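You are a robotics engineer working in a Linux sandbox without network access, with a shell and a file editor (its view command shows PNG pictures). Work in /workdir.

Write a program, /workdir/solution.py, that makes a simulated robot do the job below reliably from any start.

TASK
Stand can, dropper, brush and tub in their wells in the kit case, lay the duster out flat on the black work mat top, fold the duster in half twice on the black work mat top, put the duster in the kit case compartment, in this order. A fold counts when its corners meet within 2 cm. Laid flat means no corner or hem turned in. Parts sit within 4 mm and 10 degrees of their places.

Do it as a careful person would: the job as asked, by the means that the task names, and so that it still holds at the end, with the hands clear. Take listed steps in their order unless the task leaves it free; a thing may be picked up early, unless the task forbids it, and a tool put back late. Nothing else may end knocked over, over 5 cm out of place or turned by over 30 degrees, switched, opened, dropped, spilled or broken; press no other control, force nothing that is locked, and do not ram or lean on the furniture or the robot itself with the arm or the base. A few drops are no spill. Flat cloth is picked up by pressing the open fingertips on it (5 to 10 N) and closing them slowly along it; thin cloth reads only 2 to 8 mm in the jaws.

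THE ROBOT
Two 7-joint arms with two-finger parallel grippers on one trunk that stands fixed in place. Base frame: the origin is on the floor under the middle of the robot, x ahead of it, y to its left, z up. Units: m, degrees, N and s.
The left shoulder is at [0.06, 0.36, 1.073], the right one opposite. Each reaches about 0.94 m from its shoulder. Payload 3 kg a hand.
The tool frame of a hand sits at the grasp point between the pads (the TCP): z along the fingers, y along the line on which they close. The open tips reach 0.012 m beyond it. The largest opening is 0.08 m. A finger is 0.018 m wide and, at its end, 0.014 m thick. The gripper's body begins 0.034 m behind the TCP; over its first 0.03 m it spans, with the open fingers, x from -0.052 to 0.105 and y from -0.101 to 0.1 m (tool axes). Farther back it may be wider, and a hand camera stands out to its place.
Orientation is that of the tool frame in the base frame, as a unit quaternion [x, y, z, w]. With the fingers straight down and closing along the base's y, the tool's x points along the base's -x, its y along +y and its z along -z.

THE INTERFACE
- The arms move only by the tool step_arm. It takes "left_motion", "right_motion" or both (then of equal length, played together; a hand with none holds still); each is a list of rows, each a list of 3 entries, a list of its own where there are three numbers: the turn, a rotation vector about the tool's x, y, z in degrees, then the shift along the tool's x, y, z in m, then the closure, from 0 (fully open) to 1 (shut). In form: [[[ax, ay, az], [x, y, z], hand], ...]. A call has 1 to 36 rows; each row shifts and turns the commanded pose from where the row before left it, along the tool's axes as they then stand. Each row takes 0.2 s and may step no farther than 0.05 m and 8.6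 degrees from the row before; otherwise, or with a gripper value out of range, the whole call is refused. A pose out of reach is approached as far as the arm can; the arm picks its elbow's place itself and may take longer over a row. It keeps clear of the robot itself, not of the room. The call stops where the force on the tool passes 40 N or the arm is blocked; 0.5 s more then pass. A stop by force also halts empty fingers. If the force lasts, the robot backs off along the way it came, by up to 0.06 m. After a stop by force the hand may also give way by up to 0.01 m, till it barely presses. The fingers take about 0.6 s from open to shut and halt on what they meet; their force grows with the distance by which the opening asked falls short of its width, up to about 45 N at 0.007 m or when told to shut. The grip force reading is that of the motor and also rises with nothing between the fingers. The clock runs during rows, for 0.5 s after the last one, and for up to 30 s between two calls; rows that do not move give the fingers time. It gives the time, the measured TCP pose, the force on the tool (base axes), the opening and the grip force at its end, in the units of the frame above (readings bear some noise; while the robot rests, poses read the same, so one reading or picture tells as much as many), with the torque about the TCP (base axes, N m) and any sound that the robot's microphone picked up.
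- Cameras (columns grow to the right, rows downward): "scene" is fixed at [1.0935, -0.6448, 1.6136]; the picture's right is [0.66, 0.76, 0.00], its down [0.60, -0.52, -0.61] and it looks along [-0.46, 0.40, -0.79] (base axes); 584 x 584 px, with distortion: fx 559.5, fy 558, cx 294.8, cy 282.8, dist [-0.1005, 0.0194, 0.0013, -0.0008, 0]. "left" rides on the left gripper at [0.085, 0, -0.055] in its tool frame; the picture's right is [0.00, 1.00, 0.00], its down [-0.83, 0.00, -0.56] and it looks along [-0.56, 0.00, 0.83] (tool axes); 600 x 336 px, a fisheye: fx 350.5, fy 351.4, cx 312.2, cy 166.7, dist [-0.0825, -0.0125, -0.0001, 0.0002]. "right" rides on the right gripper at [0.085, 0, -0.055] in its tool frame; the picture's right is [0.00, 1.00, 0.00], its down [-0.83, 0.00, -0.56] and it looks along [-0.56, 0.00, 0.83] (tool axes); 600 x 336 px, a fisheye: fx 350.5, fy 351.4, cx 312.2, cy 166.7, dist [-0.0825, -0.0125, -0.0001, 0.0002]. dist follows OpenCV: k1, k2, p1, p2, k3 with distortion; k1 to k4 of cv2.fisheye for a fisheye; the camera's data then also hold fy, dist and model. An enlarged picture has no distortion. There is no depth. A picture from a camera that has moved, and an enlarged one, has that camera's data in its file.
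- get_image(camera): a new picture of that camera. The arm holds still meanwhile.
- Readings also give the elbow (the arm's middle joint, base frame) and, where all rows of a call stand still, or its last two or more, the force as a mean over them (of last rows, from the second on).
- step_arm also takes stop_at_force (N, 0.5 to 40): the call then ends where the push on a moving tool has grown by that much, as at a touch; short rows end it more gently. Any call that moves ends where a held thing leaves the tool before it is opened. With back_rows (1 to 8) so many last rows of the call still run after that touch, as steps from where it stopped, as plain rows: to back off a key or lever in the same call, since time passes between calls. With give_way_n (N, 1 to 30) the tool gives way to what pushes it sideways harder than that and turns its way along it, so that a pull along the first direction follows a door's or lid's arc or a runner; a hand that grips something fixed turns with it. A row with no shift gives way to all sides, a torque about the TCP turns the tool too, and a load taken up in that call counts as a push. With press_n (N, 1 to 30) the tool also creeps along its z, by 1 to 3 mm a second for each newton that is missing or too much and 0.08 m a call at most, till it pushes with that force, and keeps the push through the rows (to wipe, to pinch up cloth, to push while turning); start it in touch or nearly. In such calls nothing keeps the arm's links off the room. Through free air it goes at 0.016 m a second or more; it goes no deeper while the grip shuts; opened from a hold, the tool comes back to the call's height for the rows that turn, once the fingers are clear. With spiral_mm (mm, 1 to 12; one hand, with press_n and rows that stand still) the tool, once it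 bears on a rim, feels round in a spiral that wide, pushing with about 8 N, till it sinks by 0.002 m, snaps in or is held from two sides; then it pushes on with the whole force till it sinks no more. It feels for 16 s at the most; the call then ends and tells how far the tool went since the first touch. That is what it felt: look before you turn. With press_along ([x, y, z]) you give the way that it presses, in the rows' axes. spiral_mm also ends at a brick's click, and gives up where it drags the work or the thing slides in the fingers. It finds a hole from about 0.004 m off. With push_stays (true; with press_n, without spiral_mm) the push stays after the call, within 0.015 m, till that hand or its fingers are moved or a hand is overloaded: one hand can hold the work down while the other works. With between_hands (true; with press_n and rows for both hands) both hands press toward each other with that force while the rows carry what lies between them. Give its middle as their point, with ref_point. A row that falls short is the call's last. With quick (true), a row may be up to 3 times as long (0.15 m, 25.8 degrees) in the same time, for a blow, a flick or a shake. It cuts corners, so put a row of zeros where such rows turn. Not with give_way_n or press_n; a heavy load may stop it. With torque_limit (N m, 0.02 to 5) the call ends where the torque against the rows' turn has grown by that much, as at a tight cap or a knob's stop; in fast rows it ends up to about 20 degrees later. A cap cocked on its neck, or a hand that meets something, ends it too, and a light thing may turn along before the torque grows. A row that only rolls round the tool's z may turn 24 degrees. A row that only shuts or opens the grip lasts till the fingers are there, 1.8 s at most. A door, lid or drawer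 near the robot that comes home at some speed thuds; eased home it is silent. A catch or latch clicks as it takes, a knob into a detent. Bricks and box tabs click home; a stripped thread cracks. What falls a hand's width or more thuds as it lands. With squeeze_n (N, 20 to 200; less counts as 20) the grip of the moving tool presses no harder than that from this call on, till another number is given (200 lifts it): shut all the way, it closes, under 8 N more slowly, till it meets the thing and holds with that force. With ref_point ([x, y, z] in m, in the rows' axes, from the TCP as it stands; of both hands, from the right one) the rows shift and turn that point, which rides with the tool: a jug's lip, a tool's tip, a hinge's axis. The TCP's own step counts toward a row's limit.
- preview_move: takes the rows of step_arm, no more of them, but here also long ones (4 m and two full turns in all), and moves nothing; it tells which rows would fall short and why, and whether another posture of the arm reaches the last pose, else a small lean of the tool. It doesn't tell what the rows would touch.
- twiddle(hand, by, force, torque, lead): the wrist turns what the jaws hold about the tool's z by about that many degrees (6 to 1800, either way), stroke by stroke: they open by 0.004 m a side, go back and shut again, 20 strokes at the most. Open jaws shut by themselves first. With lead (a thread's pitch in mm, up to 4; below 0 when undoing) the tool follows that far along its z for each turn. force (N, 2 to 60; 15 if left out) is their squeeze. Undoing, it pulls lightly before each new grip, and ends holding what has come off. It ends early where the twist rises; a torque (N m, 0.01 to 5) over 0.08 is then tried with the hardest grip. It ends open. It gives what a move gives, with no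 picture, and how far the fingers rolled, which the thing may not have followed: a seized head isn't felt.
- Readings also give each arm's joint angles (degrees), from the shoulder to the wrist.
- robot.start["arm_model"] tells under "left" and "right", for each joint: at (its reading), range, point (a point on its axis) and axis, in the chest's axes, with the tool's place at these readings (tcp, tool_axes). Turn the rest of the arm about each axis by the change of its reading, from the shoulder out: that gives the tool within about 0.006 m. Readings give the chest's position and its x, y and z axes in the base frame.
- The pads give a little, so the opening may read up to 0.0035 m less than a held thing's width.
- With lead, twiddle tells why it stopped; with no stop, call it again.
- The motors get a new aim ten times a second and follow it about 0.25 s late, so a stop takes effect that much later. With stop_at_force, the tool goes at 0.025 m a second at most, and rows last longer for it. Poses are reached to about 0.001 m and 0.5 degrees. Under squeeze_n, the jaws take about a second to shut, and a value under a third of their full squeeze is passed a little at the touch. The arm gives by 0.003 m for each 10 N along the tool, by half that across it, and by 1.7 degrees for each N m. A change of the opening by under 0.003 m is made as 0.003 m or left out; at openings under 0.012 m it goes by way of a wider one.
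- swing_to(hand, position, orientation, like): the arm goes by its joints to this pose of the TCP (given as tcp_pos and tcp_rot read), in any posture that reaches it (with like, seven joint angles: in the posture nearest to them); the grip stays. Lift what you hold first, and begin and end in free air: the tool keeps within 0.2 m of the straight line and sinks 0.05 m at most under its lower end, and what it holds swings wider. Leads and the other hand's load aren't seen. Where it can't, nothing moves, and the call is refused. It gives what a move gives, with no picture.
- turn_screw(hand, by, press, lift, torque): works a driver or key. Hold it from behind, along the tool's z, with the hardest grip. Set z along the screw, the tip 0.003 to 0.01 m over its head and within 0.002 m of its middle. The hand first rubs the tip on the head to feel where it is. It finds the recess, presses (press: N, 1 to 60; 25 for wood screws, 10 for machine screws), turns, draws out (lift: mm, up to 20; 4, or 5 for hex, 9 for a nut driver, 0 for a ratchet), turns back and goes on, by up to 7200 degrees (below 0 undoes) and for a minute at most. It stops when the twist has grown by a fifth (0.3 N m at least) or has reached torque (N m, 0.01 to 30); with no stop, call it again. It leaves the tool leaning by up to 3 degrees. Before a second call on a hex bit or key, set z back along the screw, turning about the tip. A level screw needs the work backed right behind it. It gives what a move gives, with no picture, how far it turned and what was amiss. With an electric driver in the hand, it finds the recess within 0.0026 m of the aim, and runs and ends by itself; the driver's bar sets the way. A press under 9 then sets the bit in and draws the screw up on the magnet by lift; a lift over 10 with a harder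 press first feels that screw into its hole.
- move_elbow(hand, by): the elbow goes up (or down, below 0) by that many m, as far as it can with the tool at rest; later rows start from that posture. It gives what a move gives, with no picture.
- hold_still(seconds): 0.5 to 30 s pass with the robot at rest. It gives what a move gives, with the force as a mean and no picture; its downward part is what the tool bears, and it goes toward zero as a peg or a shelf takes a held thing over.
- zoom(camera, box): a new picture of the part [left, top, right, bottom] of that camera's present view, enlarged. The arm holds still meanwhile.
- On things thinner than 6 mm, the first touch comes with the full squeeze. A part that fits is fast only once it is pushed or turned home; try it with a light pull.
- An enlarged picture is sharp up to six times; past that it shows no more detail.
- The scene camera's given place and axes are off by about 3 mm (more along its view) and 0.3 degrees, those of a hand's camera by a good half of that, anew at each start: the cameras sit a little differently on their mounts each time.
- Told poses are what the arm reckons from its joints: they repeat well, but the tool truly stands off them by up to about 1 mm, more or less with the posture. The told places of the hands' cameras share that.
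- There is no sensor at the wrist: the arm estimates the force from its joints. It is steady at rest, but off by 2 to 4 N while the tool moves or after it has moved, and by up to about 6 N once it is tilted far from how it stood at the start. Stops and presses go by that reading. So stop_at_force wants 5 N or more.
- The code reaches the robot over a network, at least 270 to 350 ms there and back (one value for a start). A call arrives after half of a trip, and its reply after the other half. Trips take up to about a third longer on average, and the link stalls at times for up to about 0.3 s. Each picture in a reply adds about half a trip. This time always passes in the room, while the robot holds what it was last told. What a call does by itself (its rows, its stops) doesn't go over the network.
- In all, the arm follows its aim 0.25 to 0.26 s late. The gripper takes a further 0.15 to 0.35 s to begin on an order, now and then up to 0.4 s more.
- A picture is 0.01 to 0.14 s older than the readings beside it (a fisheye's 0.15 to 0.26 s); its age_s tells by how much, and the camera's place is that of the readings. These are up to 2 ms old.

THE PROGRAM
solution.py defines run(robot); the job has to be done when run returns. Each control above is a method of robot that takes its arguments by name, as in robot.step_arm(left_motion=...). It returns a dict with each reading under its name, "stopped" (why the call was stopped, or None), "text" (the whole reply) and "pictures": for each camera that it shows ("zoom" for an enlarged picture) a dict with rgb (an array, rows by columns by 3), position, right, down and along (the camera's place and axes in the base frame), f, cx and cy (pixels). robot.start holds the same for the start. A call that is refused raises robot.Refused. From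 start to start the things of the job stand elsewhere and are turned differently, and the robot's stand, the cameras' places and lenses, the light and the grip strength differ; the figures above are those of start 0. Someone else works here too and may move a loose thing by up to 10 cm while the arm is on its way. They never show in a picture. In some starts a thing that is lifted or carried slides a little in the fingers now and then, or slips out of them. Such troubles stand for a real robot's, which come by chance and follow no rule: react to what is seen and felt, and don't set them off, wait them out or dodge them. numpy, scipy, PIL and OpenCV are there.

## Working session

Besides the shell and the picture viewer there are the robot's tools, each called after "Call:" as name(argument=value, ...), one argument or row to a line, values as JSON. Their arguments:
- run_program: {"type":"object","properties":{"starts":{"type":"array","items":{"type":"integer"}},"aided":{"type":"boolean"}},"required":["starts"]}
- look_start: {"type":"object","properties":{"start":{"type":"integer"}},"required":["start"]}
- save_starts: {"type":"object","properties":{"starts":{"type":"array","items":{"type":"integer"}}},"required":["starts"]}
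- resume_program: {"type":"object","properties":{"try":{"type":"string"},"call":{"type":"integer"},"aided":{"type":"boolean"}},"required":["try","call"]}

Start 0 reads:
clock: 0.0
left_tcp_pos: [0.6239, 0.0221, 1.0487]
left_tcp_rot: [0.0, 1.0, 0.0, 0.0]
left_wrist_force: [0.0, 0.0, 0.0]
left_wrist_torque: [0.0, 0.0, 0.0]
left_width: 0.08
left_gripper_force: 0.0
left_joint angles: [26.7, 20.1, 4.8, 94.6, -1.9, 65.3, 32.0]
left_elbow: [0.2229, 0.2701, 1.341]
right_tcp_pos: [0.405, -0.3738, 0.981]
right_tcp_rot: [0.0, 1.0, 0.0, -0.001]
right_wrist_force: [0.0, 0.0, 0.0]
right_wrist_torque: [0.0, 0.0, 0.0]
right_width: 0.08
right_gripper_force: 0.0
right_joint angles: [-6.6, -28.8, 4.7, 161.7, 3.0, 47.2, -4.5]
right_elbow: [-0.0189, -0.3439, 1.3899]
chest position: [-0.0001, -0.0002, 1.0731]
chest axes: [[1.0, 0.0, 0.0], [0.0, 1.0, 0.0], [0.0, 0.0, 1.0]]
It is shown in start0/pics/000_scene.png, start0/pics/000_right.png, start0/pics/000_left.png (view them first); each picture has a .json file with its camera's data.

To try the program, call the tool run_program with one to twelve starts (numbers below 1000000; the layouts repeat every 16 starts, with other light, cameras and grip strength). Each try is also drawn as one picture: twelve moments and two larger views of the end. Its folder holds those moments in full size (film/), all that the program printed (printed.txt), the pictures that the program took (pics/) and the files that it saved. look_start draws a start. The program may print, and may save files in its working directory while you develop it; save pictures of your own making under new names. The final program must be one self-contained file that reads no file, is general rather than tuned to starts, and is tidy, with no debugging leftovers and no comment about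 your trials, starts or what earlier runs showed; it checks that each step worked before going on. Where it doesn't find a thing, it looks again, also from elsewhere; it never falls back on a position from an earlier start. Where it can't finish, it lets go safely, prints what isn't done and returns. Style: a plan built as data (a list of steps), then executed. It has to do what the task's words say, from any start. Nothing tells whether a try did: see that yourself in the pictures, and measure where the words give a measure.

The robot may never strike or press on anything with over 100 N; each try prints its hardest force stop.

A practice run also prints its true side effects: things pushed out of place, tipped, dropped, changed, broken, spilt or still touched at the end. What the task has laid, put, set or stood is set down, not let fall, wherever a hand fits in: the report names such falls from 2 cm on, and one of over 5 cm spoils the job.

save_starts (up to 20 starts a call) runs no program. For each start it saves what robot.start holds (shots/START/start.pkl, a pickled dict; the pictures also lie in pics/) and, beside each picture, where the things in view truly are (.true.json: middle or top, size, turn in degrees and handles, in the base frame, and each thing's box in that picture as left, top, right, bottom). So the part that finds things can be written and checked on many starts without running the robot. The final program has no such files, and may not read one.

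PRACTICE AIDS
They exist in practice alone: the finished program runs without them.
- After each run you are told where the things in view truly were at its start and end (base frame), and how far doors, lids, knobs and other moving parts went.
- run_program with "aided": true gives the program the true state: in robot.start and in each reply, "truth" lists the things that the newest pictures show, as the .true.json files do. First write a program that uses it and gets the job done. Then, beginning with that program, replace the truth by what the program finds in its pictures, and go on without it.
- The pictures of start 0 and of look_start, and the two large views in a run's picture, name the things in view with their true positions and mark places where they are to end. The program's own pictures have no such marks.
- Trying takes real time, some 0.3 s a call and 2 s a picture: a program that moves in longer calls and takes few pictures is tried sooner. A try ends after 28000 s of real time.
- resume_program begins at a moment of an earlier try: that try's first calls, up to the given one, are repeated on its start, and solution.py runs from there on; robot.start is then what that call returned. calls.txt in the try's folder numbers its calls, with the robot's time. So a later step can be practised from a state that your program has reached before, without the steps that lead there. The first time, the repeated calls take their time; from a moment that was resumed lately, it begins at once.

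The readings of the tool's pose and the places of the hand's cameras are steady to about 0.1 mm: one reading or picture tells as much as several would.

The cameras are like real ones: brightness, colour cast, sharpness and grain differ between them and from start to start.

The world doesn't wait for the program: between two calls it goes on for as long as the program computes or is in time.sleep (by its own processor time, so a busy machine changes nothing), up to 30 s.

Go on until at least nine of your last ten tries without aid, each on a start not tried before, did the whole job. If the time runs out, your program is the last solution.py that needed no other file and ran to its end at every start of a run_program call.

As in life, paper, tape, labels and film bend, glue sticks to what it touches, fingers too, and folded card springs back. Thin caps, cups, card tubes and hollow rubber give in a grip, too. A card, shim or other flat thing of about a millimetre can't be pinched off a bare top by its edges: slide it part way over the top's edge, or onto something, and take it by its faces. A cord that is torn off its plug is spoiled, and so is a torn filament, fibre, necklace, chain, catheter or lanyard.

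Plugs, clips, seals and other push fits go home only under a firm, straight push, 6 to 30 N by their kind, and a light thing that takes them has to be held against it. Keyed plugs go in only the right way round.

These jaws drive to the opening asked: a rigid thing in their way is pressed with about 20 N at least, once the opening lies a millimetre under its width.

```bash
cd /workdir; ls -laR . | head -50; cat start0/pics/*.json; nproc; free -g; python3 -c "import cv2, scipy, numpy; print(cv2.__version__, scipy.__version__, numpy.__version__)"; pip list 2>/dev/null
```

```text
.:
total 16
drwxr-xr-x  4 agent agent 4096 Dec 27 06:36 .
drwxr-xr-x 22 root  root  4096 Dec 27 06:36 ..
drwxr-xr-x  2 agent agent 4096 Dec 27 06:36 pics
drwxr-xr-x  3 agent agent 4096 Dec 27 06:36 start0

./pics:
total 8
drwxr-xr-x 2 agent agent 4096 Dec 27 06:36 .
drwxr-xr-x 4 agent agent 4096 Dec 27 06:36 ..

./start0:
total 12
drwxr-xr-x 3 agent agent 4096 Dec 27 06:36 .
drwxr-xr-x 4 agent agent 4096 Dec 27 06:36 ..
drwxr-xr-x 2 agent agent 4096 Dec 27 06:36 pics

./start0/pics:
total 1040
drwxr-xr-x 2 agent agent   4096 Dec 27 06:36 .
drwxr-xr-x 3 agent agent   4096 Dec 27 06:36 ..
-rw-r--r-- 1 agent agent    272 Jan  1  1970 000_left.json
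-rw-r--r-- 1 agent agent 294234 Jan  1  1970 000_left.png
-rw-r--r-- 1 agent agent    275 Jan  1  1970 000_right.json
-rw-r--r-- 1 agent agent 302037 Jan  1  1970 000_right.png
-rw-r--r-- 1 agent agent    277 Jan  1  1970 000_scene.json
-rw-r--r-- 1 agent agent 442387 Jan  1  1970 000_scene.png
{"position": [0.5386, 0.0232, 1.1044], "right": [-0.002, 1.0, -0.0003], "down": [0.8267, 0.0018, 0.5626], "along": [0.5626, 0.0009, -0.8267], "f": 350.5, "cx": 312.2, "cy": 166.7, "fy": 351.4, "dist": [-0.0825, -0.0125, -0.0001, 0.0002], "model": "fisheye", "age_s": 0.22}{"position": [0.3198, -0.3737, 1.0356], "right": [-0.0017, 1.0, -0.0013], "down": [0.8283, 0.0022, 0.5603], "along": [0.5603, -0.0002, -0.8283], "f": 350.5, "cx": 312.2, "cy": 166.7, "fy": 351.4, "dist": [-0.0825, -0.0125, -0.0001, 0.0002], "model": "fisheye", "age_s": 0.17}{"position": [1.0935, -0.6448, 1.6136], "right": [0.6553, 0.7554, 0.0], "down": [0.5975, -0.5183, -0.6119], "along": [-0.4622, 0.4009, -0.7909], "f": 559.5, "cx": 294.8, "cy": 282.8, "fy": 558.0, "dist": [-0.1005, 0.0194, 0.0013, -0.0008, 0], "model": "radial", "age_s": 0.025}2
               total        used        free      shared  buff/cache   available
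Mem:               3           0           3           0           0           3
Swap:              0           0           0
4.12.0 1.16.1 2.3.5
```

View /workdir/start0/pics/000_scene.png

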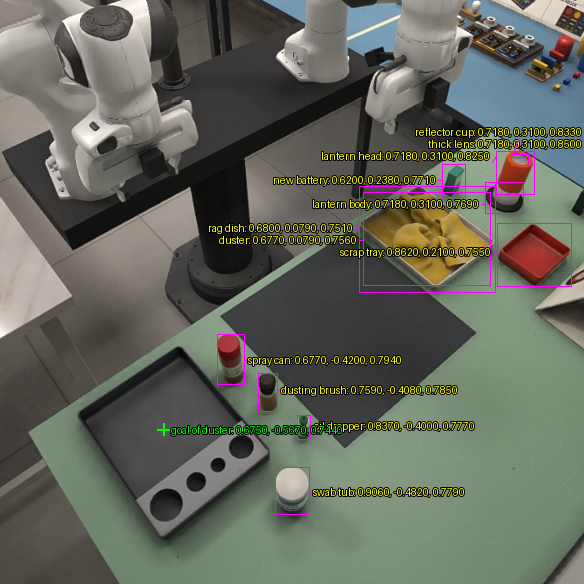

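View /workdir/start0/pics/000_right.png

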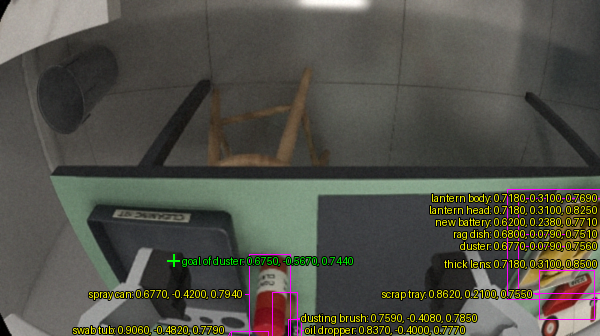

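View /workdir/start0/pics/000_left.png

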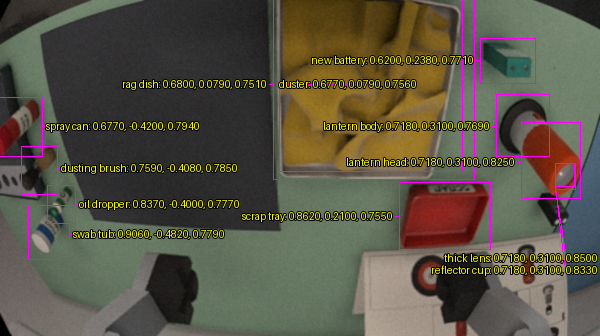

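Call:
save_starts(
  starts=[0,1,2,3,4,5,6,7,8,9,10,11,12,13,14,15],
)

```text
shots/0: start.pkl, pics/000_scene.true.json, pics/000_right.true.json, pics/000_left.true.json
shots/1: start.pkl, pics/000_scene.true.json, pics/000_right.true.json, pics/000_left.true.json
shots/2: start.pkl, pics/000_scene.true.json, pics/000_right.true.json, pics/000_left.true.json
shots/3: start.pkl, pics/000_scene.true.json, pics/000_right.true.json, pics/000_left.true.json
shots/4: start.pkl, pics/000_scene.true.json, pics/000_right.true.json, pics/000_left.true.json
shots/5: start.pkl, pics/000_scene.true.json, pics/000_right.true.json, pics/000_left.true.json
shots/6: start.pkl, pics/000_scene.true.json, pics/000_right.true.json, pics/000_left.true.json
shots/7: start.pkl, pics/000_scene.true.json, pics/000_right.true.json, pics/000_left.true.json
shots/8: start.pkl, pics/000_scene.true.json, pics/000_right.true.json, pics/000_left.true.json
shots/9: start.pkl, pics/000_scene.true.json, pics/000_right.true.json, pics/000_left.true.json
shots/10: start.pkl, pics/000_scene.true.json, pics/000_right.true.json, pics/000_left.true.json
shots/11: start.pkl, pics/000_scene.true.json, pics/000_right.true.json, pics/000_left.true.json
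shots/12: start.pkl, pics/000_scene.true.json, pics/000_right.true.json, pics/000_left.true.json
shots/13: start.pkl, pics/000_scene.true.json, pics/000_right.true.json, pics/000_left.true.json
shots/14: start.pkl, pics/000_scene.true.json, pics/000_right.true.json, pics/000_left.true.json
shots/15: start.pkl, pics/000_scene.true.json, pics/000_right.true.json, pics/000_left.true.json
```

```bash
cd /workdir; ls -R shots/0; cat shots/0/pics/000_scene.true.json; python3 -c "
import pickle
d=pickle.load(open('shots/0/start.pkl','rb'))
for k,v in d.items():
    if k=='pictures':
        for c,p in v.items(): print(c,{a:(b.shape if a=='rgb' else b) for a,b in p.items()})
    else: print(k,':',v)
"
python3 -c "
from PIL import Image
for k in range(4):
    m=Image.new('RGB',(1168,1168))
    for i in range(4):
        m.paste(Image.open(f'shots/{k*4+i}/pics/000_scene.png'),((i%2)*584,(i//2)*584))
    m.save(f'/tmp/m{k}.png')
"
```

```text
shots/0:
pics
start.pkl

shots/0/pics:
000_left.json
000_left.png
000_left.true.json
000_right.json
000_right.png
000_right.true.json
000_scene.json
000_scene.png
000_scene.true.json
{"time_s": 0.0, "things": [{"name": "spray can", "centre": [0.677, -0.42, 0.794], "size": [0.037, 0.037, 0.108], "yaw": 55.0, "tilt": 0, "foot_top_z": [0.74, 0.848], "box": [217, 334, 244, 384]}, {"name": "oil dropper", "centre": [0.837, -0.4, 0.777], "size": [0.021, 0.021, 0.074], "yaw": 15.0, "tilt": 0, "foot_top_z": [0.74, 0.814], "box": [297, 415, 310, 439]}, {"name": "dusting brush", "centre": [0.759, -0.408, 0.785], "size": [0.028, 0.028, 0.091], "yaw": 17.0, "tilt": 0, "foot_top_z": [0.74, 0.831], "box": [258, 373, 277, 411]}, {"name": "swab tub", "centre": [0.906, -0.482, 0.779], "size": [0.047, 0.047, 0.078], "yaw": 120.0, "tilt": 0, "foot_top_z": [0.74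, 0.818], "box": [275, 467, 309, 514]}, {"name": "duster", "centre": [0.677, 0.079, 0.756], "corners": [[0.572, -0.01, 0.745], [0.782, -0.013, 0.745], [0.787, 0.168, 0.745], [0.595, 0.172, 0.746]], "top_z": 0.79, "own_corners": [[0.595, 0.172, 0.746], [0.572, -0.01, 0.745], [0.782, -0.013, 0.745], [0.787, 0.168, 0.745]], "lies_open": 0.54, "box": [363, 192, 490, 285]}, {"name": "black work mat top", "top": [0.73, -0.195, 0.742], "size": [0.336, 0.336], "yaw": -90.0}, {"name": "kit case compartment", "top": [0.675, -0.567, 0.744], "size": [0.198, 0.176], "yaw": -90.0}, {"name": "rag dish", "centre": [0.68, 0.079, 0.751], "size": [0.19, 0.22, 0.022], "yaw": -91.0, "tilt": 0, "foot_top_z": [0.74, 0.762], "box": [359, 186, 495, 292]}, {"name": "new battery", "centre": [0.62, 0.238, 0.771], "size": [0.035, 0.022, 0.062], "yaw": -82.0, "tilt": 0, "foot_top_z": [0.74, 0.802], "box": [442, 164, 465, 197]}, {"name": "thick lens", "centre": [0.718, 0.31, 0.85], "size": [0.041, 0.041, 0.013], "yaw": -90.0, "tilt": 0, "foot_top_z": [0.844, 0.857], "box": [511, 154, 528, 165]}, {"name": "reflector cup", "centre": [0.718, 0.31, 0.833], "size": [0.047, 0.047, 0.03], "yaw": -90.0, "tilt": 0, "foot_top_z": [0.818, 0.848], "box": [511, 157, 528, 165]}, {"name": "lantern head", "centre": [0.718, 0.31, 0.825], "size": [0.057, 0.057, 0.072], "yaw": -90.0, "tilt": 0, "foot_top_z": [0.788, 0.861], "box": [496, 151, 534, 194]}, {"name": "lantern body", "centre": [0.718, 0.31, 0.769], "size": [0.084, 0.084, 0.058], "yaw": -90.0, "tilt": 0, "foot_top_z": [0.74, 0.798], "box": [485, 182, 523, 213]}, {"name": "scrap tray", "centre": [0.862, 0.21, 0.755], "size": [0.12, 0.1, 0.03], "yaw": -90.0, "tilt": 0, "foot_top_z": [0.74, 0.77], "box": [497, 223, 571, 286]}]}stopped : None
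text : clock: 0.0
left_tcp_pos: [0.6239, 0.0221, 1.0487]
left_tcp_rot: [0.0, 1.0, 0.0, 0.0]
left_wrist_force: [0.0, 0.0, 0.0]
left_wrist_torque: [0.0, 0.0, 0.0]
left_width: 0.08
left_gripper_force: 0.0
left_joint angles: [26.7, 20.1, 4.8, 94.6, -1.9, 65.3, 32.0]
left_elbow: [0.2229, 0.2701, 1.341]
right_tcp_pos: [0.405, -0.3738, 0.981]
right_tcp_rot: [0.0, 1.0, 0.0, -0.001]
right_wrist_force: [0.0, 0.0, 0.0]
right_wrist_torque: [0.0, 0.0, 0.0]
right_width: 0.08
right_gripper_force: 0.0
right_joint angles: [-6.6, -28.8, 4.7, 161.7, 3.0, 47.2, -4.5]
right_elbow: [-0.0189, -0.3439, 1.3899]
chest position: [-0.0001, -0.0002, 1.0731]
chest axes: [[1.0, 0.0, 0.0], [0.0, 1.0, 0.0], [0.0, 0.0, 1.0]]
clock : 0.0
left_tcp_pos : [0.6239, 0.0221, 1.0487]
left_tcp_rot : [0.0, 1.0, 0.0, 0.0]
left_wrist_force : [0.0, 0.0, 0.0]
left_wrist_torque : [0.0, 0.0, 0.0]
left_width : 0.08
left_gripper_force : 0.0
left_joint angles : [26.7, 20.1, 4.8, 94.6, -1.9, 65.3, 32.0]
left_elbow : [0.2229, 0.2701, 1.341]
right_tcp_pos : [0.405, -0.3738, 0.981]
right_tcp_rot : [0.0, 1.0, 0.0, -0.001]
right_wrist_force : [0.0, 0.0, 0.0]
right_wrist_torque : [0.0, 0.0, 0.0]
right_width : 0.08
right_gripper_force : 0.0
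right_joint angles : [-6.6, -28.8, 4.7, 161.7, 3.0, 47.2, -4.5]
right_elbow : [-0.0189, -0.3439, 1.3899]
chest position : [-0.0001, -0.0002, 1.0731]
chest axes : [[1.0, 0.0, 0.0], [0.0, 1.0, 0.0], [0.0, 0.0, 1.0]]
scene {'position': array([ 1.0935, -0.6448,  1.6136]), 'right': array([0.6553, 0.7554, 0.    ]), 'down': array([ 0.5975, -0.5183, -0.6119]), 'along': array([-0.4622,  0.4009, -0.7909]), 'f': 559.5, 'cx': 294.8, 'cy': 282.8, 'fy': 558.0, 'dist': array([-0.1005,  0.0194,  0.0013, -0.0008,  0.    ]), 'model': 'radial', 'age_s': 0.025, 'rgb': (584, 584, 3)}
right {'position': array([ 0.3198, -0.3737,  1.0356]), 'right': array([-0.0017,  1.    , -0.0013]), 'down': array([0.8283, 0.0022, 0.5603]), 'along': array([ 5.603e-01, -2.000e-04, -8.283e-01]), 'f': 350.5, 'cx': 312.2, 'cy': 166.7, 'fy': 351.4, 'dist': array([-0.0825, -0.0125, -0.0001,  0.0002]), 'model': 'fisheye', 'age_s': 0.17, 'rgb': (336, 600, 3)}
left {'position': array([0.5386, 0.0232, 1.1044]), 'right': array([-2.e-03,  1.e+00, -3.e-04]), 'down': array([0.8267, 0.0018, 0.5626]), 'along': array([ 0.5626,  0.0009, -0.8267]), 'f': 350.5, 'cx': 312.2, 'cy': 166.7, 'fy': 351.4, 'dist': array([-0.0825, -0.0125, -0.0001,  0.0002]), 'model': 'fisheye', 'age_s': 0.22, 'rgb': (336, 600, 3)}
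arm_model : {'left': {'at': [26.74, 20.14, 4.85, 94.63, -1.85, 65.28, 32.03], 'range': [[-164.0, 164.0], [-99.0, 99.0], [-164.0, 164.0], [6.0, 174.0], [-164.0, 164.0], [-33.0, 179.0], [-209.0, 119.0]], 'point': [[0.06, 0.36, 0.0], [0.06, 0.36, 0.0], [0.1572, 0.311, 0.2967], [0.223, 0.2701, 0.2684], [0.5492, 0.0689, 0.1828], [0.5492, 0.0689, 0.1828], [0.6239, 0.0222, 0.0758]], 'axis': [[0.0, 0.0, -1.0], [0.4499, 0.8931, 0.0], [-0.3075, 0.1549, -0.9388], [0.5191, 0.8542, -0.0291], [-0.77, 0.4822, 0.4179], [0.5309, 0.8475, 0.0003], [-0.0004, 0.0, 1.0]], 'slides': [False, False, False, False, False, False, False], 'tcp': [0.6239, 0.0222, -0.0242], 'tool_axes': [[-1.0, 0.0006, -0.0004], [0.0006, 1.0, 0.0], [0.0004, 0.0, -1.0]]}, 'right': {'at': [-6.56, -28.75, 4.66, 161.68, 2.99, 47.17, -4.46], 'range': [[-164.0, 164.0], [-99.0, 99.0], [-164.0, 164.0], [6.0, 174.0], [-164.0, 164.0], [-33.0, 179.0], [-209.0, 119.0]], 'point': [[0.06, -0.36, 0.0], [0.06, -0.36, 0.0], [-0.091, -0.3426, 0.277], [-0.0186, -0.3442, 0.3166], [0.3178, -0.3666, 0.1152], [0.3178, -0.3666, 0.1152], [0.4053, -0.3736, 0.008]], 'axis': [[0.0, 0.0, 1.0], [0.1142, 0.9935, 0.0], [-0.4779, 0.0549, 0.8767], [0.043, 0.9983, -0.0391], [0.7295, -0.0581, -0.6815], [0.0785, 0.9969, -0.001], [-0.0024, -0.0008, -1.0]], 'slides': [False, False, False, False, False, False, False], 'tcp': [0.405, -0.3737, -0.092], 'tool_axes': [[-1.0, 0.0007, 0.0024], [0.0007, 1.0, -0.0008], [-0.0024, -0.0008, -1.0]]}}
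```

View /tmp/m0.png

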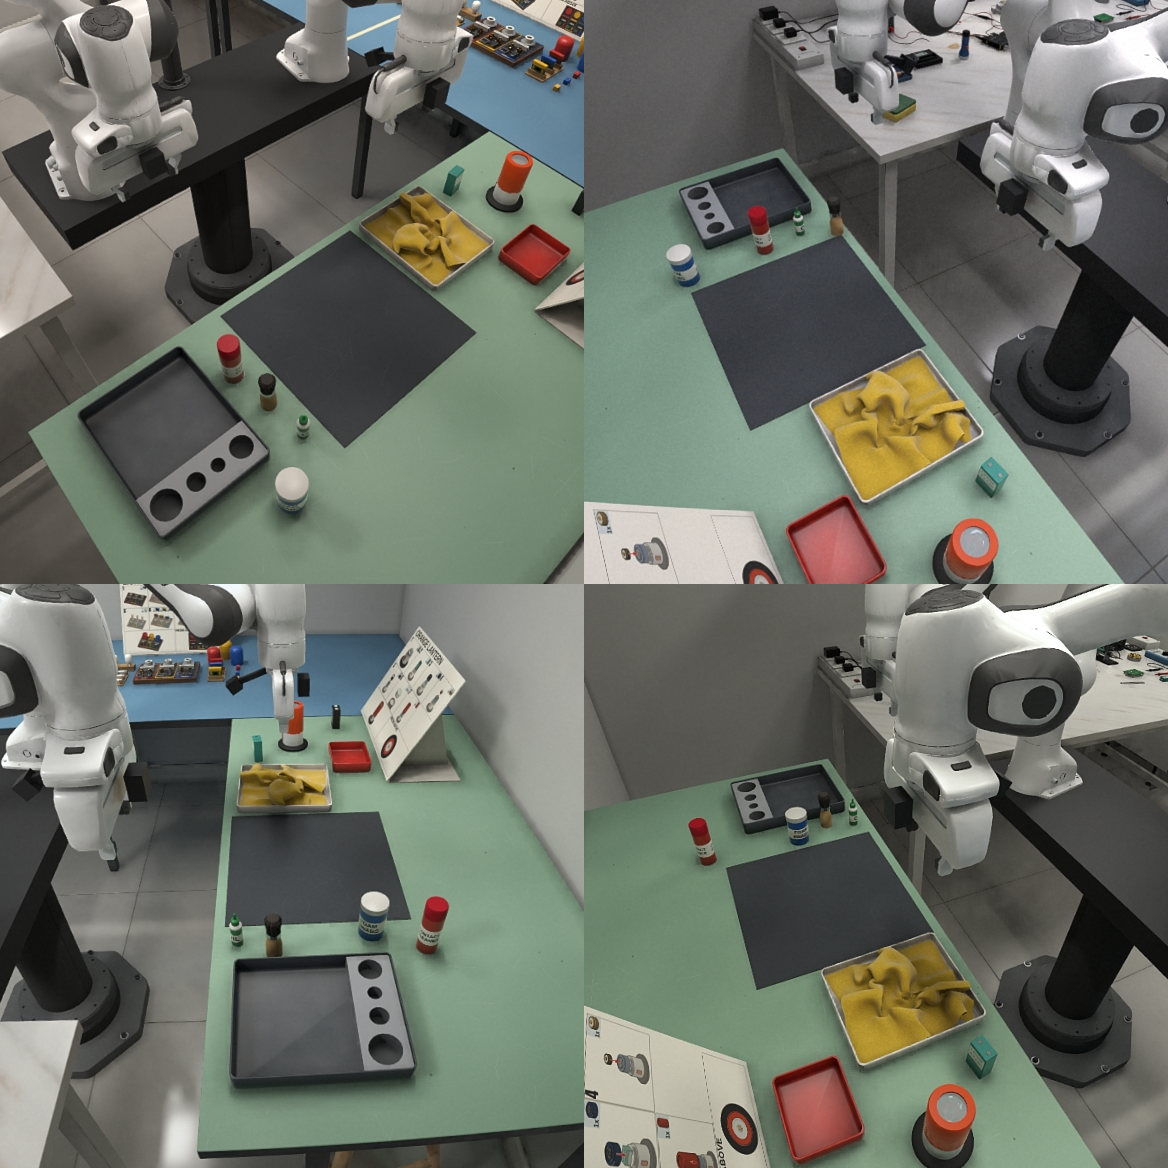

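View /tmp/m1.png

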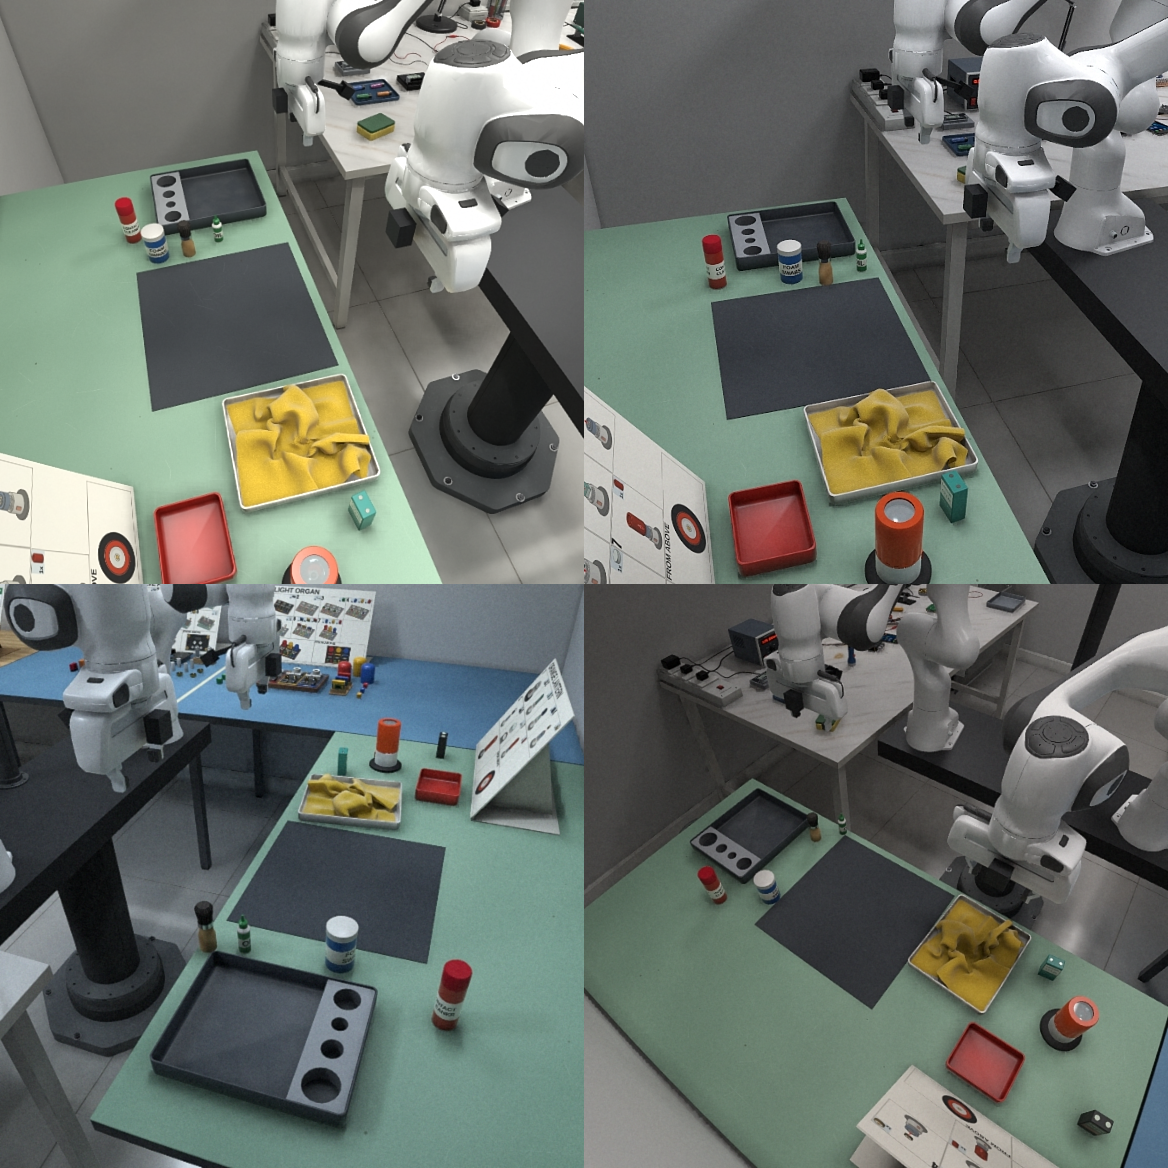

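View /tmp/m2.png

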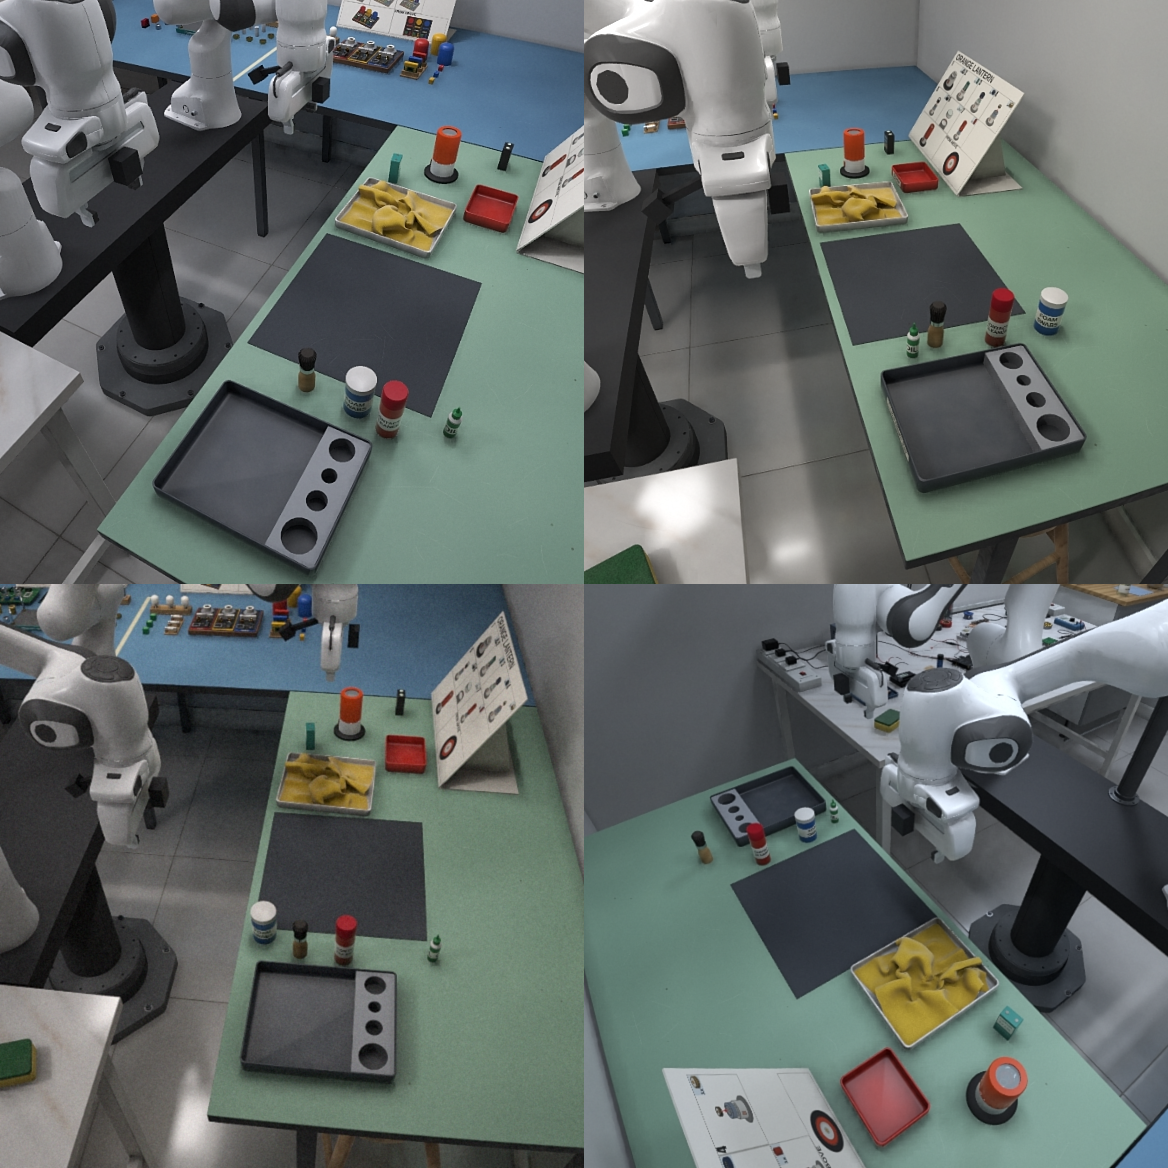

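View /tmp/m3.png

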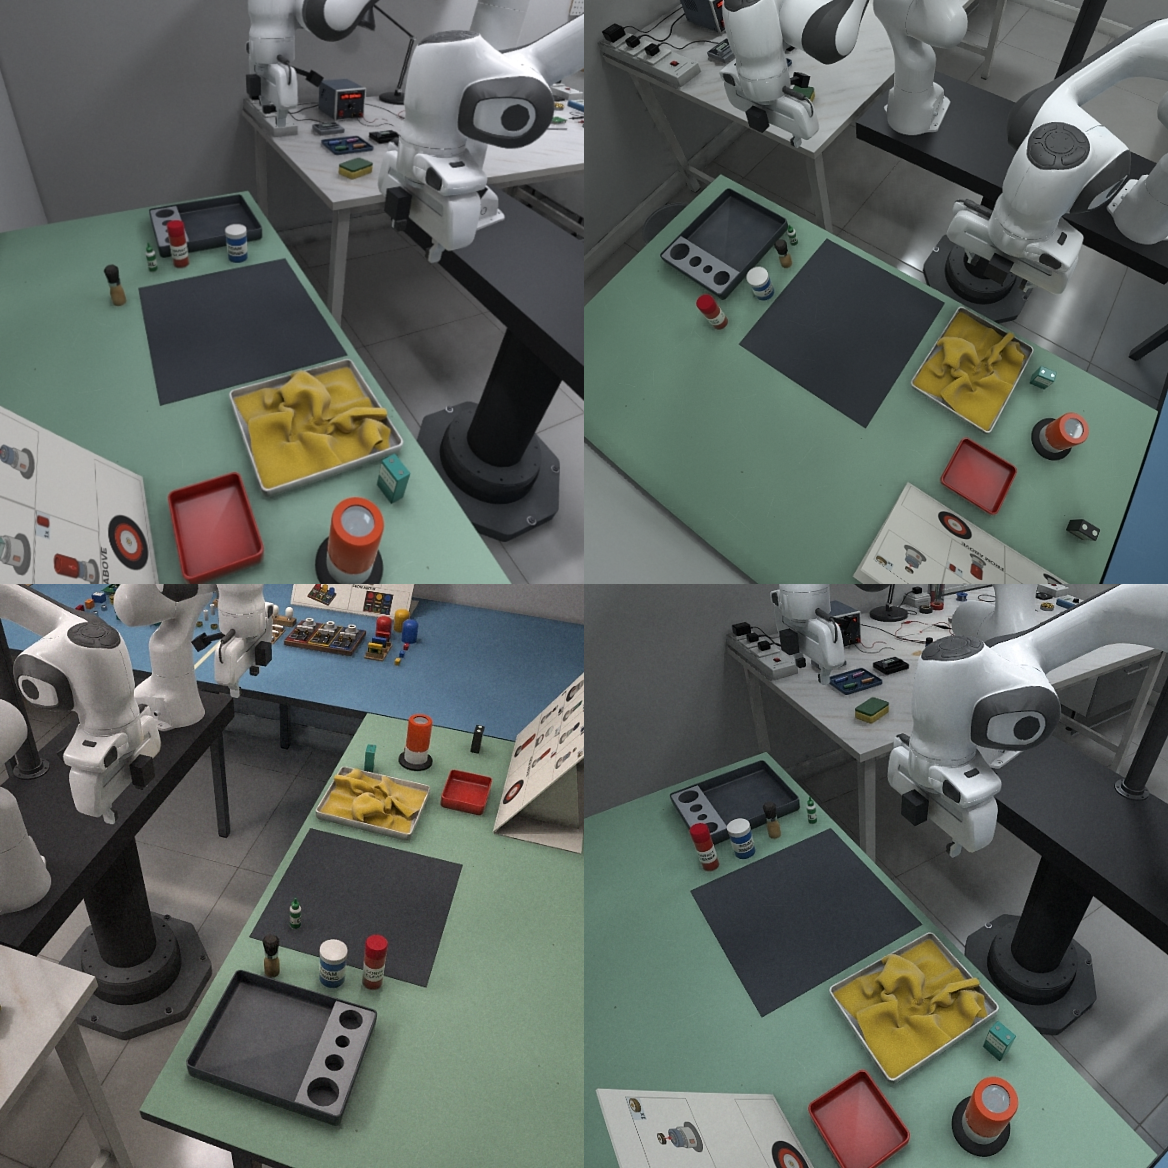

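```bash
cd /workdir; python3 -c "
import json,pickle
for s in range(16):
    t={}
    for c in ['left','right','scene']:
        for th in json.load(open(f'shots/{s}/pics/000_{c}.true.json'))['things']: t[th['name']]=th
    d=pickle.load(open(f'shots/{s}/start.pkl','rb'))
    print(s, d['left_tcp_pos'], d['right_tcp_pos'], d['chest position'],d['pictures']['scene']['position'])
    print('   ',[ (n[:9],t[n]['centre'][:2]) for n in ['spray can','oil dropper','dusting brush','swab tub']], t['spray can']['foot_top_z'])
    print('    mat',t['black work mat top']['top'],t['black work mat top']['yaw'],t['black work mat top']['size'],'comp',t['kit case compartment']['top'],t['kit case compartment']['yaw'],'dish',t['rag dish']['centre'],t['rag dish']['yaw'])
    print('    ',t['duster']['own_corners'],t['duster']['lies_open'],t['duster']['top_z'])
print(t.keys())
"
```

```text
0 [0.6239, 0.0221, 1.0487] [0.405, -0.3738, 0.981] [-0.0001, -0.0002, 1.0731] [ 1.0935 -0.6448  1.6136]
    [('spray can', [0.677, -0.42]), ('oil dropp', [0.837, -0.4]), ('dusting b', [0.759, -0.408]), ('swab tub', [0.906, -0.482])] [0.74, 0.848]
    mat [0.73, -0.195, 0.742] -90.0 [0.336, 0.336] comp [0.675, -0.567, 0.744] -90.0 dish [0.68, 0.079, 0.751] -91.0
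     [[0.595, 0.172, 0.746], [0.572, -0.01, 0.745], [0.782, -0.013, 0.745], [0.787, 0.168, 0.745]] 0.54 0.79
1 [0.4818, 0.0626, 1.0133] [0.5224, -0.3572, 1.0084] [0.0, 0.0002, 1.0729] [0.9461 0.4402 1.5129]
    [('spray can', [0.773, -0.356]), ('oil dropp', [0.687, -0.364]), ('dusting b', [0.614, -0.33]), ('swab tub', [0.942, -0.356])] [0.74, 0.848]
    mat [0.78, -0.145, 0.742] -90.0 [0.336, 0.336] comp [0.725, -0.517, 0.744] -90.0 dish [0.74, 0.13, 0.751] -90.0
     [[0.653, 0.221, 0.746], [0.634, 0.039, 0.745], [0.844, 0.04, 0.745], [0.845, 0.221, 0.745]] 0.54 0.79
2 [0.6808, 0.0296, 0.9835] [0.4518, -0.406, 1.042] [0.0, 0.0001, 1.073] [ 0.6525 -0.9488  1.4342]
    [('spray can', [0.912, -0.381]), ('oil dropp', [0.584, -0.354]), ('dusting b', [0.648, -0.38]), ('swab tub', [0.821, -0.34])] [0.74, 0.848]
    mat [0.73, -0.145, 0.742] -90.0 [0.336, 0.336] comp [0.675, -0.517, 0.744] -90.0 dish [0.685, 0.125, 0.751] -92.0
     [[0.601, 0.22, 0.746], [0.575, 0.038, 0.745], [0.785, 0.032, 0.745], [0.793, 0.213, 0.745]] 0.53 0.79
3 [0.6445, 0.1152, 1.0553] [0.4652, -0.4385, 1.0014] [0.0, -0.0001, 1.073] [0.8783 0.5247 1.4327]
    [('spray can', [0.933, -0.355]), ('oil dropp', [0.583, -0.359]), ('dusting b', [0.645, -0.38]), ('swab tub', [0.722, -0.35])] [0.74, 0.848]
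    mat [0.73, -0.145, 0.742] -90.0 [0.336, 0.336] comp [0.675, -0.517, 0.744] -90.0 dish [0.679, 0.133, 0.751] -89.0
     [[0.591, 0.223, 0.746], [0.574, 0.04, 0.745], [0.784, 0.044, 0.745], [0.783, 0.225, 0.745]] 0.55 0.79
4 [0.4803, 0.0705, 1.0436] [0.5146, -0.3783, 0.9925] [-0.0002, -0.0, 1.0729] [0.7773 0.4763 1.5209]
    [('spray can', [0.896, -0.428]), ('oil dropp', [0.709, -0.367]), ('dusting b', [0.78, -0.343]), ('swab tub', [0.847, -0.353])] [0.74, 0.848]
    mat [0.73, -0.145, 0.742] -90.0 [0.336, 0.336] comp [0.675, -0.517, 0.744] -90.0 dish [0.674, 0.145, 0.751] -92.0
     [[0.592, 0.24, 0.746], [0.564, 0.058, 0.745], [0.774, 0.051, 0.745], [0.784, 0.231, 0.745]] 0.54 0.79
5 [0.4816, 0.0602, 1.026] [0.4765, -0.3441, 1.0444] [-0.0002, 0.0, 1.0731] [0.8832 0.8841 1.5283]
    [('spray can', [0.881, -0.376]), ('oil dropp', [0.586, -0.354]), ('dusting b', [0.667, -0.329]), ('swab tub', [0.732, -0.362])] [0.74, 0.848]
    mat [0.73, -0.145, 0.742] -90.0 [0.336, 0.336] comp [0.675, -0.517, 0.744] -90.0 dish [0.67, 0.14, 0.751] -89.0
     [[0.582, 0.23, 0.746], [0.566, 0.047, 0.745], [0.776, 0.052, 0.745], [0.774, 0.233, 0.745]] 0.54 0.79
6 [0.4816, 0.0583, 1.0034] [0.4642, -0.3505, 1.0336] [-0.0, -0.0, 1.073] [ 0.8786 -0.9546  1.3777]
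    [('spray can', [0.936, -0.42]), ('oil dropp', [0.616, -0.37]), ('dusting b', [0.557, -0.382]), ('swab tub', [0.767, -0.352])] [0.74, 0.848]
    mat [0.73, -0.145, 0.742] -90.0 [0.336, 0.336] comp [0.675, -0.517, 0.744] -90.0 dish [0.679, 0.137, 0.751] -83.0
     [[0.582, 0.217, 0.746], [0.584, 0.033, 0.745], [0.793, 0.06, 0.745], [0.772, 0.24, 0.745]] 0.54 0.79
7 [0.6814, 0.1326, 1.0326] [0.5309, -0.4107, 1.0521] [-0.0001, -0.0, 1.0729] [1.1112 0.2005 1.5867]
    [('spray can', [0.898, -0.437]), ('oil dropp', [0.555, -0.325]), ('dusting b', [0.614, -0.372]), ('swab tub', [0.821, -0.338])] [0.74, 0.848]
    mat [0.73, -0.145, 0.742] -90.0 [0.336, 0.336] comp [0.675, -0.517, 0.744] -90.0 dish [0.672, 0.126, 0.751] -92.0
     [[0.59, 0.221, 0.746], [0.562, 0.039, 0.745], [0.772, 0.032, 0.745], [0.782, 0.213, 0.745]] 0.54 0.79
8 [0.4828, 0.0533, 0.9889] [0.4084, -0.3877, 1.0592] [-0.0002, -0.0002, 1.0729] [ 0.919  -0.8271  1.515 ]
    [('spray can', [0.843, -0.365]), ('oil dropp', [0.934, -0.328]), ('dusting b', [0.694, -0.348]), ('swab tub', [0.785, -0.347])] [0.74, 0.848]
    mat [0.73, -0.145, 0.742] -90.0 [0.336, 0.336] comp [0.675, -0.517, 0.744] -90.0 dish [0.678, 0.139, 0.751] -92.0
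     [[0.595, 0.234, 0.746], [0.568, 0.053, 0.745], [0.778, 0.045, 0.745], [0.787, 0.226, 0.745]] 0.54 0.79
9 [0.4817, 0.0572, 1.0368] [0.4173, -0.4657, 1.0459] [-0.0002, 0.0001, 1.0728] [ 0.4279 -1.0089  1.3947]
    [('spray can', [0.809, -0.418]), ('oil dropp', [0.656, -0.413]), ('dusting b', [0.703, -0.395]), ('swab tub', [0.919, -0.41])] [0.74, 0.848]
    mat [0.73, -0.195, 0.742] -90.0 [0.336, 0.336] comp [0.675, -0.567, 0.744] -90.0 dish [0.676, 0.102, 0.751] -93.0
     [[0.594, 0.198, 0.746], [0.564, 0.017, 0.745], [0.774, 0.006, 0.745], [0.786, 0.187, 0.745]] 0.54 0.79
10 [0.674, 0.1319, 1.0718] [0.3891, -0.3413, 1.0362] [0.0, 0.0001, 1.0732] [ 0.725  -1.1174  1.7823]
    [('spray can', [0.74, -0.37]), ('oil dropp', [0.909, -0.355]), ('dusting b', [0.658, -0.367]), ('swab tub', [0.585, -0.333])] [0.74, 0.848]
    mat [0.73, -0.145, 0.742] -90.0 [0.336, 0.336] comp [0.675, -0.517, 0.744] -90.0 dish [0.676, 0.13, 0.751] -93.0
     [[0.594, 0.225, 0.746], [0.565, 0.044, 0.745], [0.775, 0.035, 0.745], [0.786, 0.216, 0.745]] 0.54 0.79
11 [0.6131, 0.003, 0.9889] [0.4694, -0.4243, 1.0124] [0.0001, -0.0001, 1.0731] [0.9733 0.411  1.5096]
    [('spray can', [0.803, -0.343]), ('oil dropp', [0.587, -0.369]), ('dusting b', [0.918, -0.423]), ('swab tub', [0.673, -0.356])] [0.74, 0.848]
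    mat [0.73, -0.145, 0.742] -90.0 [0.336, 0.336] comp [0.675, -0.517, 0.744] -90.0 dish [0.679, 0.127, 0.751] -90.0
     [[0.593, 0.219, 0.746], [0.572, 0.036, 0.745], [0.783, 0.037, 0.745], [0.785, 0.218, 0.745]] 0.52 0.79
12 [0.4819, 0.0561, 0.9946] [0.5572, -0.3926, 1.0601] [0.0001, -0.0001, 1.0729] [0.8716 0.5665 1.3619]
    [('spray can', [0.794, -0.376]), ('oil dropp', [0.859, -0.375]), ('dusting b', [0.942, -0.28]), ('swab tub', [0.664, -0.358])] [0.74, 0.848]
    mat [0.73, -0.145, 0.742] -90.0 [0.336, 0.336] comp [0.675, -0.517, 0.744] -90.0 dish [0.68, 0.144, 0.751] -90.0
     [[0.593, 0.236, 0.746], [0.573, 0.054, 0.745], [0.783, 0.054, 0.745], [0.786, 0.235, 0.745]] 0.52 0.79
13 [0.6095, 0.1083, 1.0389] [0.5527, -0.4085, 1.0412] [-0.0001, 0.0, 1.0729] [1.0356 0.1325 1.6676]
    [('spray can', [0.882, -0.387]), ('oil dropp', [0.614, -0.378]), ('dusting b', [0.673, -0.355]), ('swab tub', [0.764, -0.35])] [0.74, 0.848]
    mat [0.73, -0.145, 0.742] -90.0 [0.336, 0.336] comp [0.675, -0.517, 0.744] -90.0 dish [0.67, 0.151, 0.751] -91.0
     [[0.585, 0.244, 0.746], [0.561, 0.062, 0.745], [0.771, 0.059, 0.745], [0.777, 0.24, 0.745]] 0.54 0.79
14 [0.4061, 0.0605, 1.0592] [0.3781, -0.3574, 1.0527] [0.0, 0.0001, 1.0731] [ 0.95   -1.1042  1.7423]
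    [('spray can', [0.806, -0.336]), ('oil dropp', [0.632, -0.258]), ('dusting b', [0.631, -0.375]), ('swab tub', [0.736, -0.351])] [0.74, 0.848]
    mat [0.73, -0.145, 0.742] -90.0 [0.336, 0.336] comp [0.675, -0.517, 0.744] -90.0 dish [0.669, 0.153, 0.751] -91.0
     [[0.584, 0.246, 0.746], [0.562, 0.064, 0.745], [0.772, 0.061, 0.745], [0.777, 0.242, 0.745]] 0.53 0.79
15 [0.5672, 0.0332, 0.9937] [0.5289, -0.3975, 1.0848] [0.0, -0.0, 1.073] [0.9568 0.4386 1.4895]
    [('spray can', [0.836, -0.36]), ('oil dropp', [0.583, -0.36]), ('dusting b', [0.677, -0.369]), ('swab tub', [0.757, -0.357])] [0.74, 0.848]
    mat [0.73, -0.145, 0.742] -90.0 [0.336, 0.336] comp [0.675, -0.517, 0.744] -90.0 dish [0.679, 0.148, 0.751] -92.0
     [[0.595, 0.242, 0.746], [0.57, 0.06, 0.745], [0.78, 0.056, 0.745], [0.787, 0.236, 0.745]] 0.54 0.79
dict_keys(['spray can', 'oil dropper', 'dusting brush', 'swab tub', 'duster', 'black work mat top', 'kit case compartment', 'rag dish', 'new battery', 'thick lens', 'reflector cup', 'lantern head', 'kit case', 'lantern body', 'scrap tray'])
```

```bash
cd /workdir; grep -h -o '{"name": "kit case",[^}]*}' shots/*/pics/*.true.json | head -5; python3 -c "
import json
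for s in range(16):
    t={}
    for c in ['left','right','scene']:
        for th in json.load(open(f'shots/{s}/pics/000_{c}.true.json'))['things']: t[th['name']]=th
    print(s,[(n,t[n]['centre'],t[n]['size']) for n in ['new battery','scrap tray','lantern body']], [k for k in t if k not in ['spray can', 'oil dropper', 'dusting brush', 'swab tub', 'duster', 'black work mat top', 'kit case compartment', 'rag dish', 'new battery', 'thick lens', 'reflector cup', 'lantern head', 'lantern body', 'scrap tray']])
"
mkdir -p dev
cat > dev/base.py <<'EOF'
import numpy as np, cv2
from scipy.spatial.transform import Rotation as Rot

DOWN = Rot.from_quat([0, 1, 0, 0])
def down(yaw=0.0, pitch=0.0, roll=0.0):
    return Rot.from_euler('z', yaw, degrees=True) * Rot.from_euler('y', pitch, degrees=True) * Rot.from_euler('x', roll, degrees=True) * DOWN

class Rig:
    def __init__(s, robot):
        s.r = robot
        s.last = robot.start
        s.grip = {h: float(np.clip(1 - robot.start[h + '_width'] / 0.08, 0, 1)) for h in ('left', 'right')}
        for h in s.grip:
            if s.grip[h] > 0.85: s.grip[h] = 1.0
    def pose(s, h):
        return np.array(s.last[h + '_tcp_pos'], float), Rot.from_quat(s.last[h + '_tcp_rot'])
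    def rows(s, h, poses):
        p, R = s.pose(h)
        out = []
        for q, Q, g in poses:
            out.append([[float(v) for v in (R.inv() * Q).as_rotvec(degrees=True)], [float(v) for v in R.inv().apply(q - p)], float(g)])
            p, R = q, Q
        return out
    def play(s, paths, **kw):
        n = len(next(iter(paths.values())))
        for i in range(0, n, 36):
            s.last = s.r.step_arm(**{h + '_motion': s.rows(h, P[i:i + 36]) for h, P in paths.items()}, **kw)
            for h, P in paths.items(): s.grip[h] = P[min(i + 35, n - 1)][2]
            if s.last['stopped']:
                print('stopped', s.last['stopped']); break
        return s.last
    def move(s, step=0.04, nmin=1, left=None, right=None, **kw):
        goals = {h: g for h, g in (('left', left), ('right', right)) if g is not None}
        n = nmin; info = {}
        for h, g in goals.items():
            p, R = s.pose(h)
            q = p if g[0] is None else np.array(g[0], float)
            Q = R if len(g) < 2 or g[1] is None else g[1]
            c = s.grip[h] if len(g) < 3 else g[2]
            rv = (R.inv() * Q).as_rotvec()
            n = max(n, int(np.ceil(np.linalg.norm(q - p) / step)), int(np.ceil(np.degrees(np.linalg.norm(rv)) / 8)))
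            info[h] = p, R, q, rv, c
        return s.play({h: [(p + (q - p) * t, R * Rot.from_rotvec(rv * t), c) for t in np.arange(1, n + 1) / n] for h, (p, R, q, rv, c) in info.items()}, **kw)
    def pic(s, cam):
        s.last = r = s.r.get_image(camera=cam)
        return r['pictures'][cam]
EOF
cat dev/base.py > solution.py; cat >> solution.py <<'EOF'
def run(robot):
    g = Rig(robot)
    T = {t['name']: t for t in robot.start['truth']}
    print(robot.start['truth'])
    d = np.array(T['duster']['centre']); c = np.array(T['kit case compartment']['top'])
    r = g.move(left=([d[0]-0.03, d[1], 0.93], down(0, 15)), right=([c[0]+0.05, c[1]+0.05, 0.95], down(0,15)))
    print(r['text']); print(r.keys(), r['pictures'].keys())
    r = robot.get_image(camera='left'); print(r['text'], r.keys())
    robot.get_image(camera='right')
    r = robot.zoom(camera='left', box=[150,20,470,336]); print(r['text'], {k:v for k,v in r['pictures']['zoom'].items() if k!='rgb'}, r['pictures']['zoom']['rgb'].shape)
    robot.zoom(camera='right', box=[150,20,470,336])
    b = T['duster']['box']
    r = robot.zoom(camera='scene', box=[350,160,510,320]); print(r['text'], {k:v for k,v in r['pictures']['zoom'].items() if k!='rgb'}, r['pictures']['zoom']['rgb'].shape)
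    robot.zoom(camera='scene', box=[110,320,340,550])
EOF
```

```text
{"name": "kit case", "centre": [0.76, -0.517, 0.757], "size": [0.206, 0.256, 0.034], "yaw": -90.0, "tilt": 0, "foot_top_z": [0.74, 0.774], "box": [-19, 173, 83, 289]}
{"name": "kit case", "centre": [0.76, -0.517, 0.757], "size": [0.206, 0.256, 0.034], "yaw": -90.0, "tilt": 0, "foot_top_z": [0.74, 0.774], "box": [98, 150, 277, 305]}
{"name": "kit case", "centre": [0.76, -0.517, 0.757], "size": [0.206, 0.256, 0.034], "yaw": -90.0, "tilt": 0, "foot_top_z": [0.74, 0.774], "box": [94, 157, 228, 250]}
{"name": "kit case", "centre": [0.71, -0.517, 0.757], "size": [0.206, 0.256, 0.034], "yaw": -90.0, "tilt": 0, "foot_top_z": [0.74, 0.774], "box": [-33, 53, 63, 233]}
{"name": "kit case", "centre": [0.71, -0.517, 0.757], "size": [0.206, 0.256, 0.034], "yaw": -90.0, "tilt": 0, "foot_top_z": [0.74, 0.774], "box": [143, 149, 323, 305]}
0 [('new battery', [0.62, 0.238, 0.771], [0.035, 0.022, 0.062]), ('scrap tray', [0.862, 0.21, 0.755], [0.12, 0.1, 0.03]), ('lantern body', [0.718, 0.31, 0.769], [0.084, 0.084, 0.058])] []Traceback (most recent call last):
  File "<string>", line 7, in <module>
    print(s,[(n,t[n]['centre'],t[n]['size']) for n in ['new battery','scrap tray','lantern body']], [k for k in t if k not in ['spray can', 'oil dropper', 'dusting brush', 'swab tub', 'duster', 'black work mat top', 'kit case compartment', 'rag dish', 'new battery', 'thick lens', 'reflector cup', 'lantern head', 'lantern body', 'scrap tray']])
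                ~^^^
KeyError: 'scrap tray'
```

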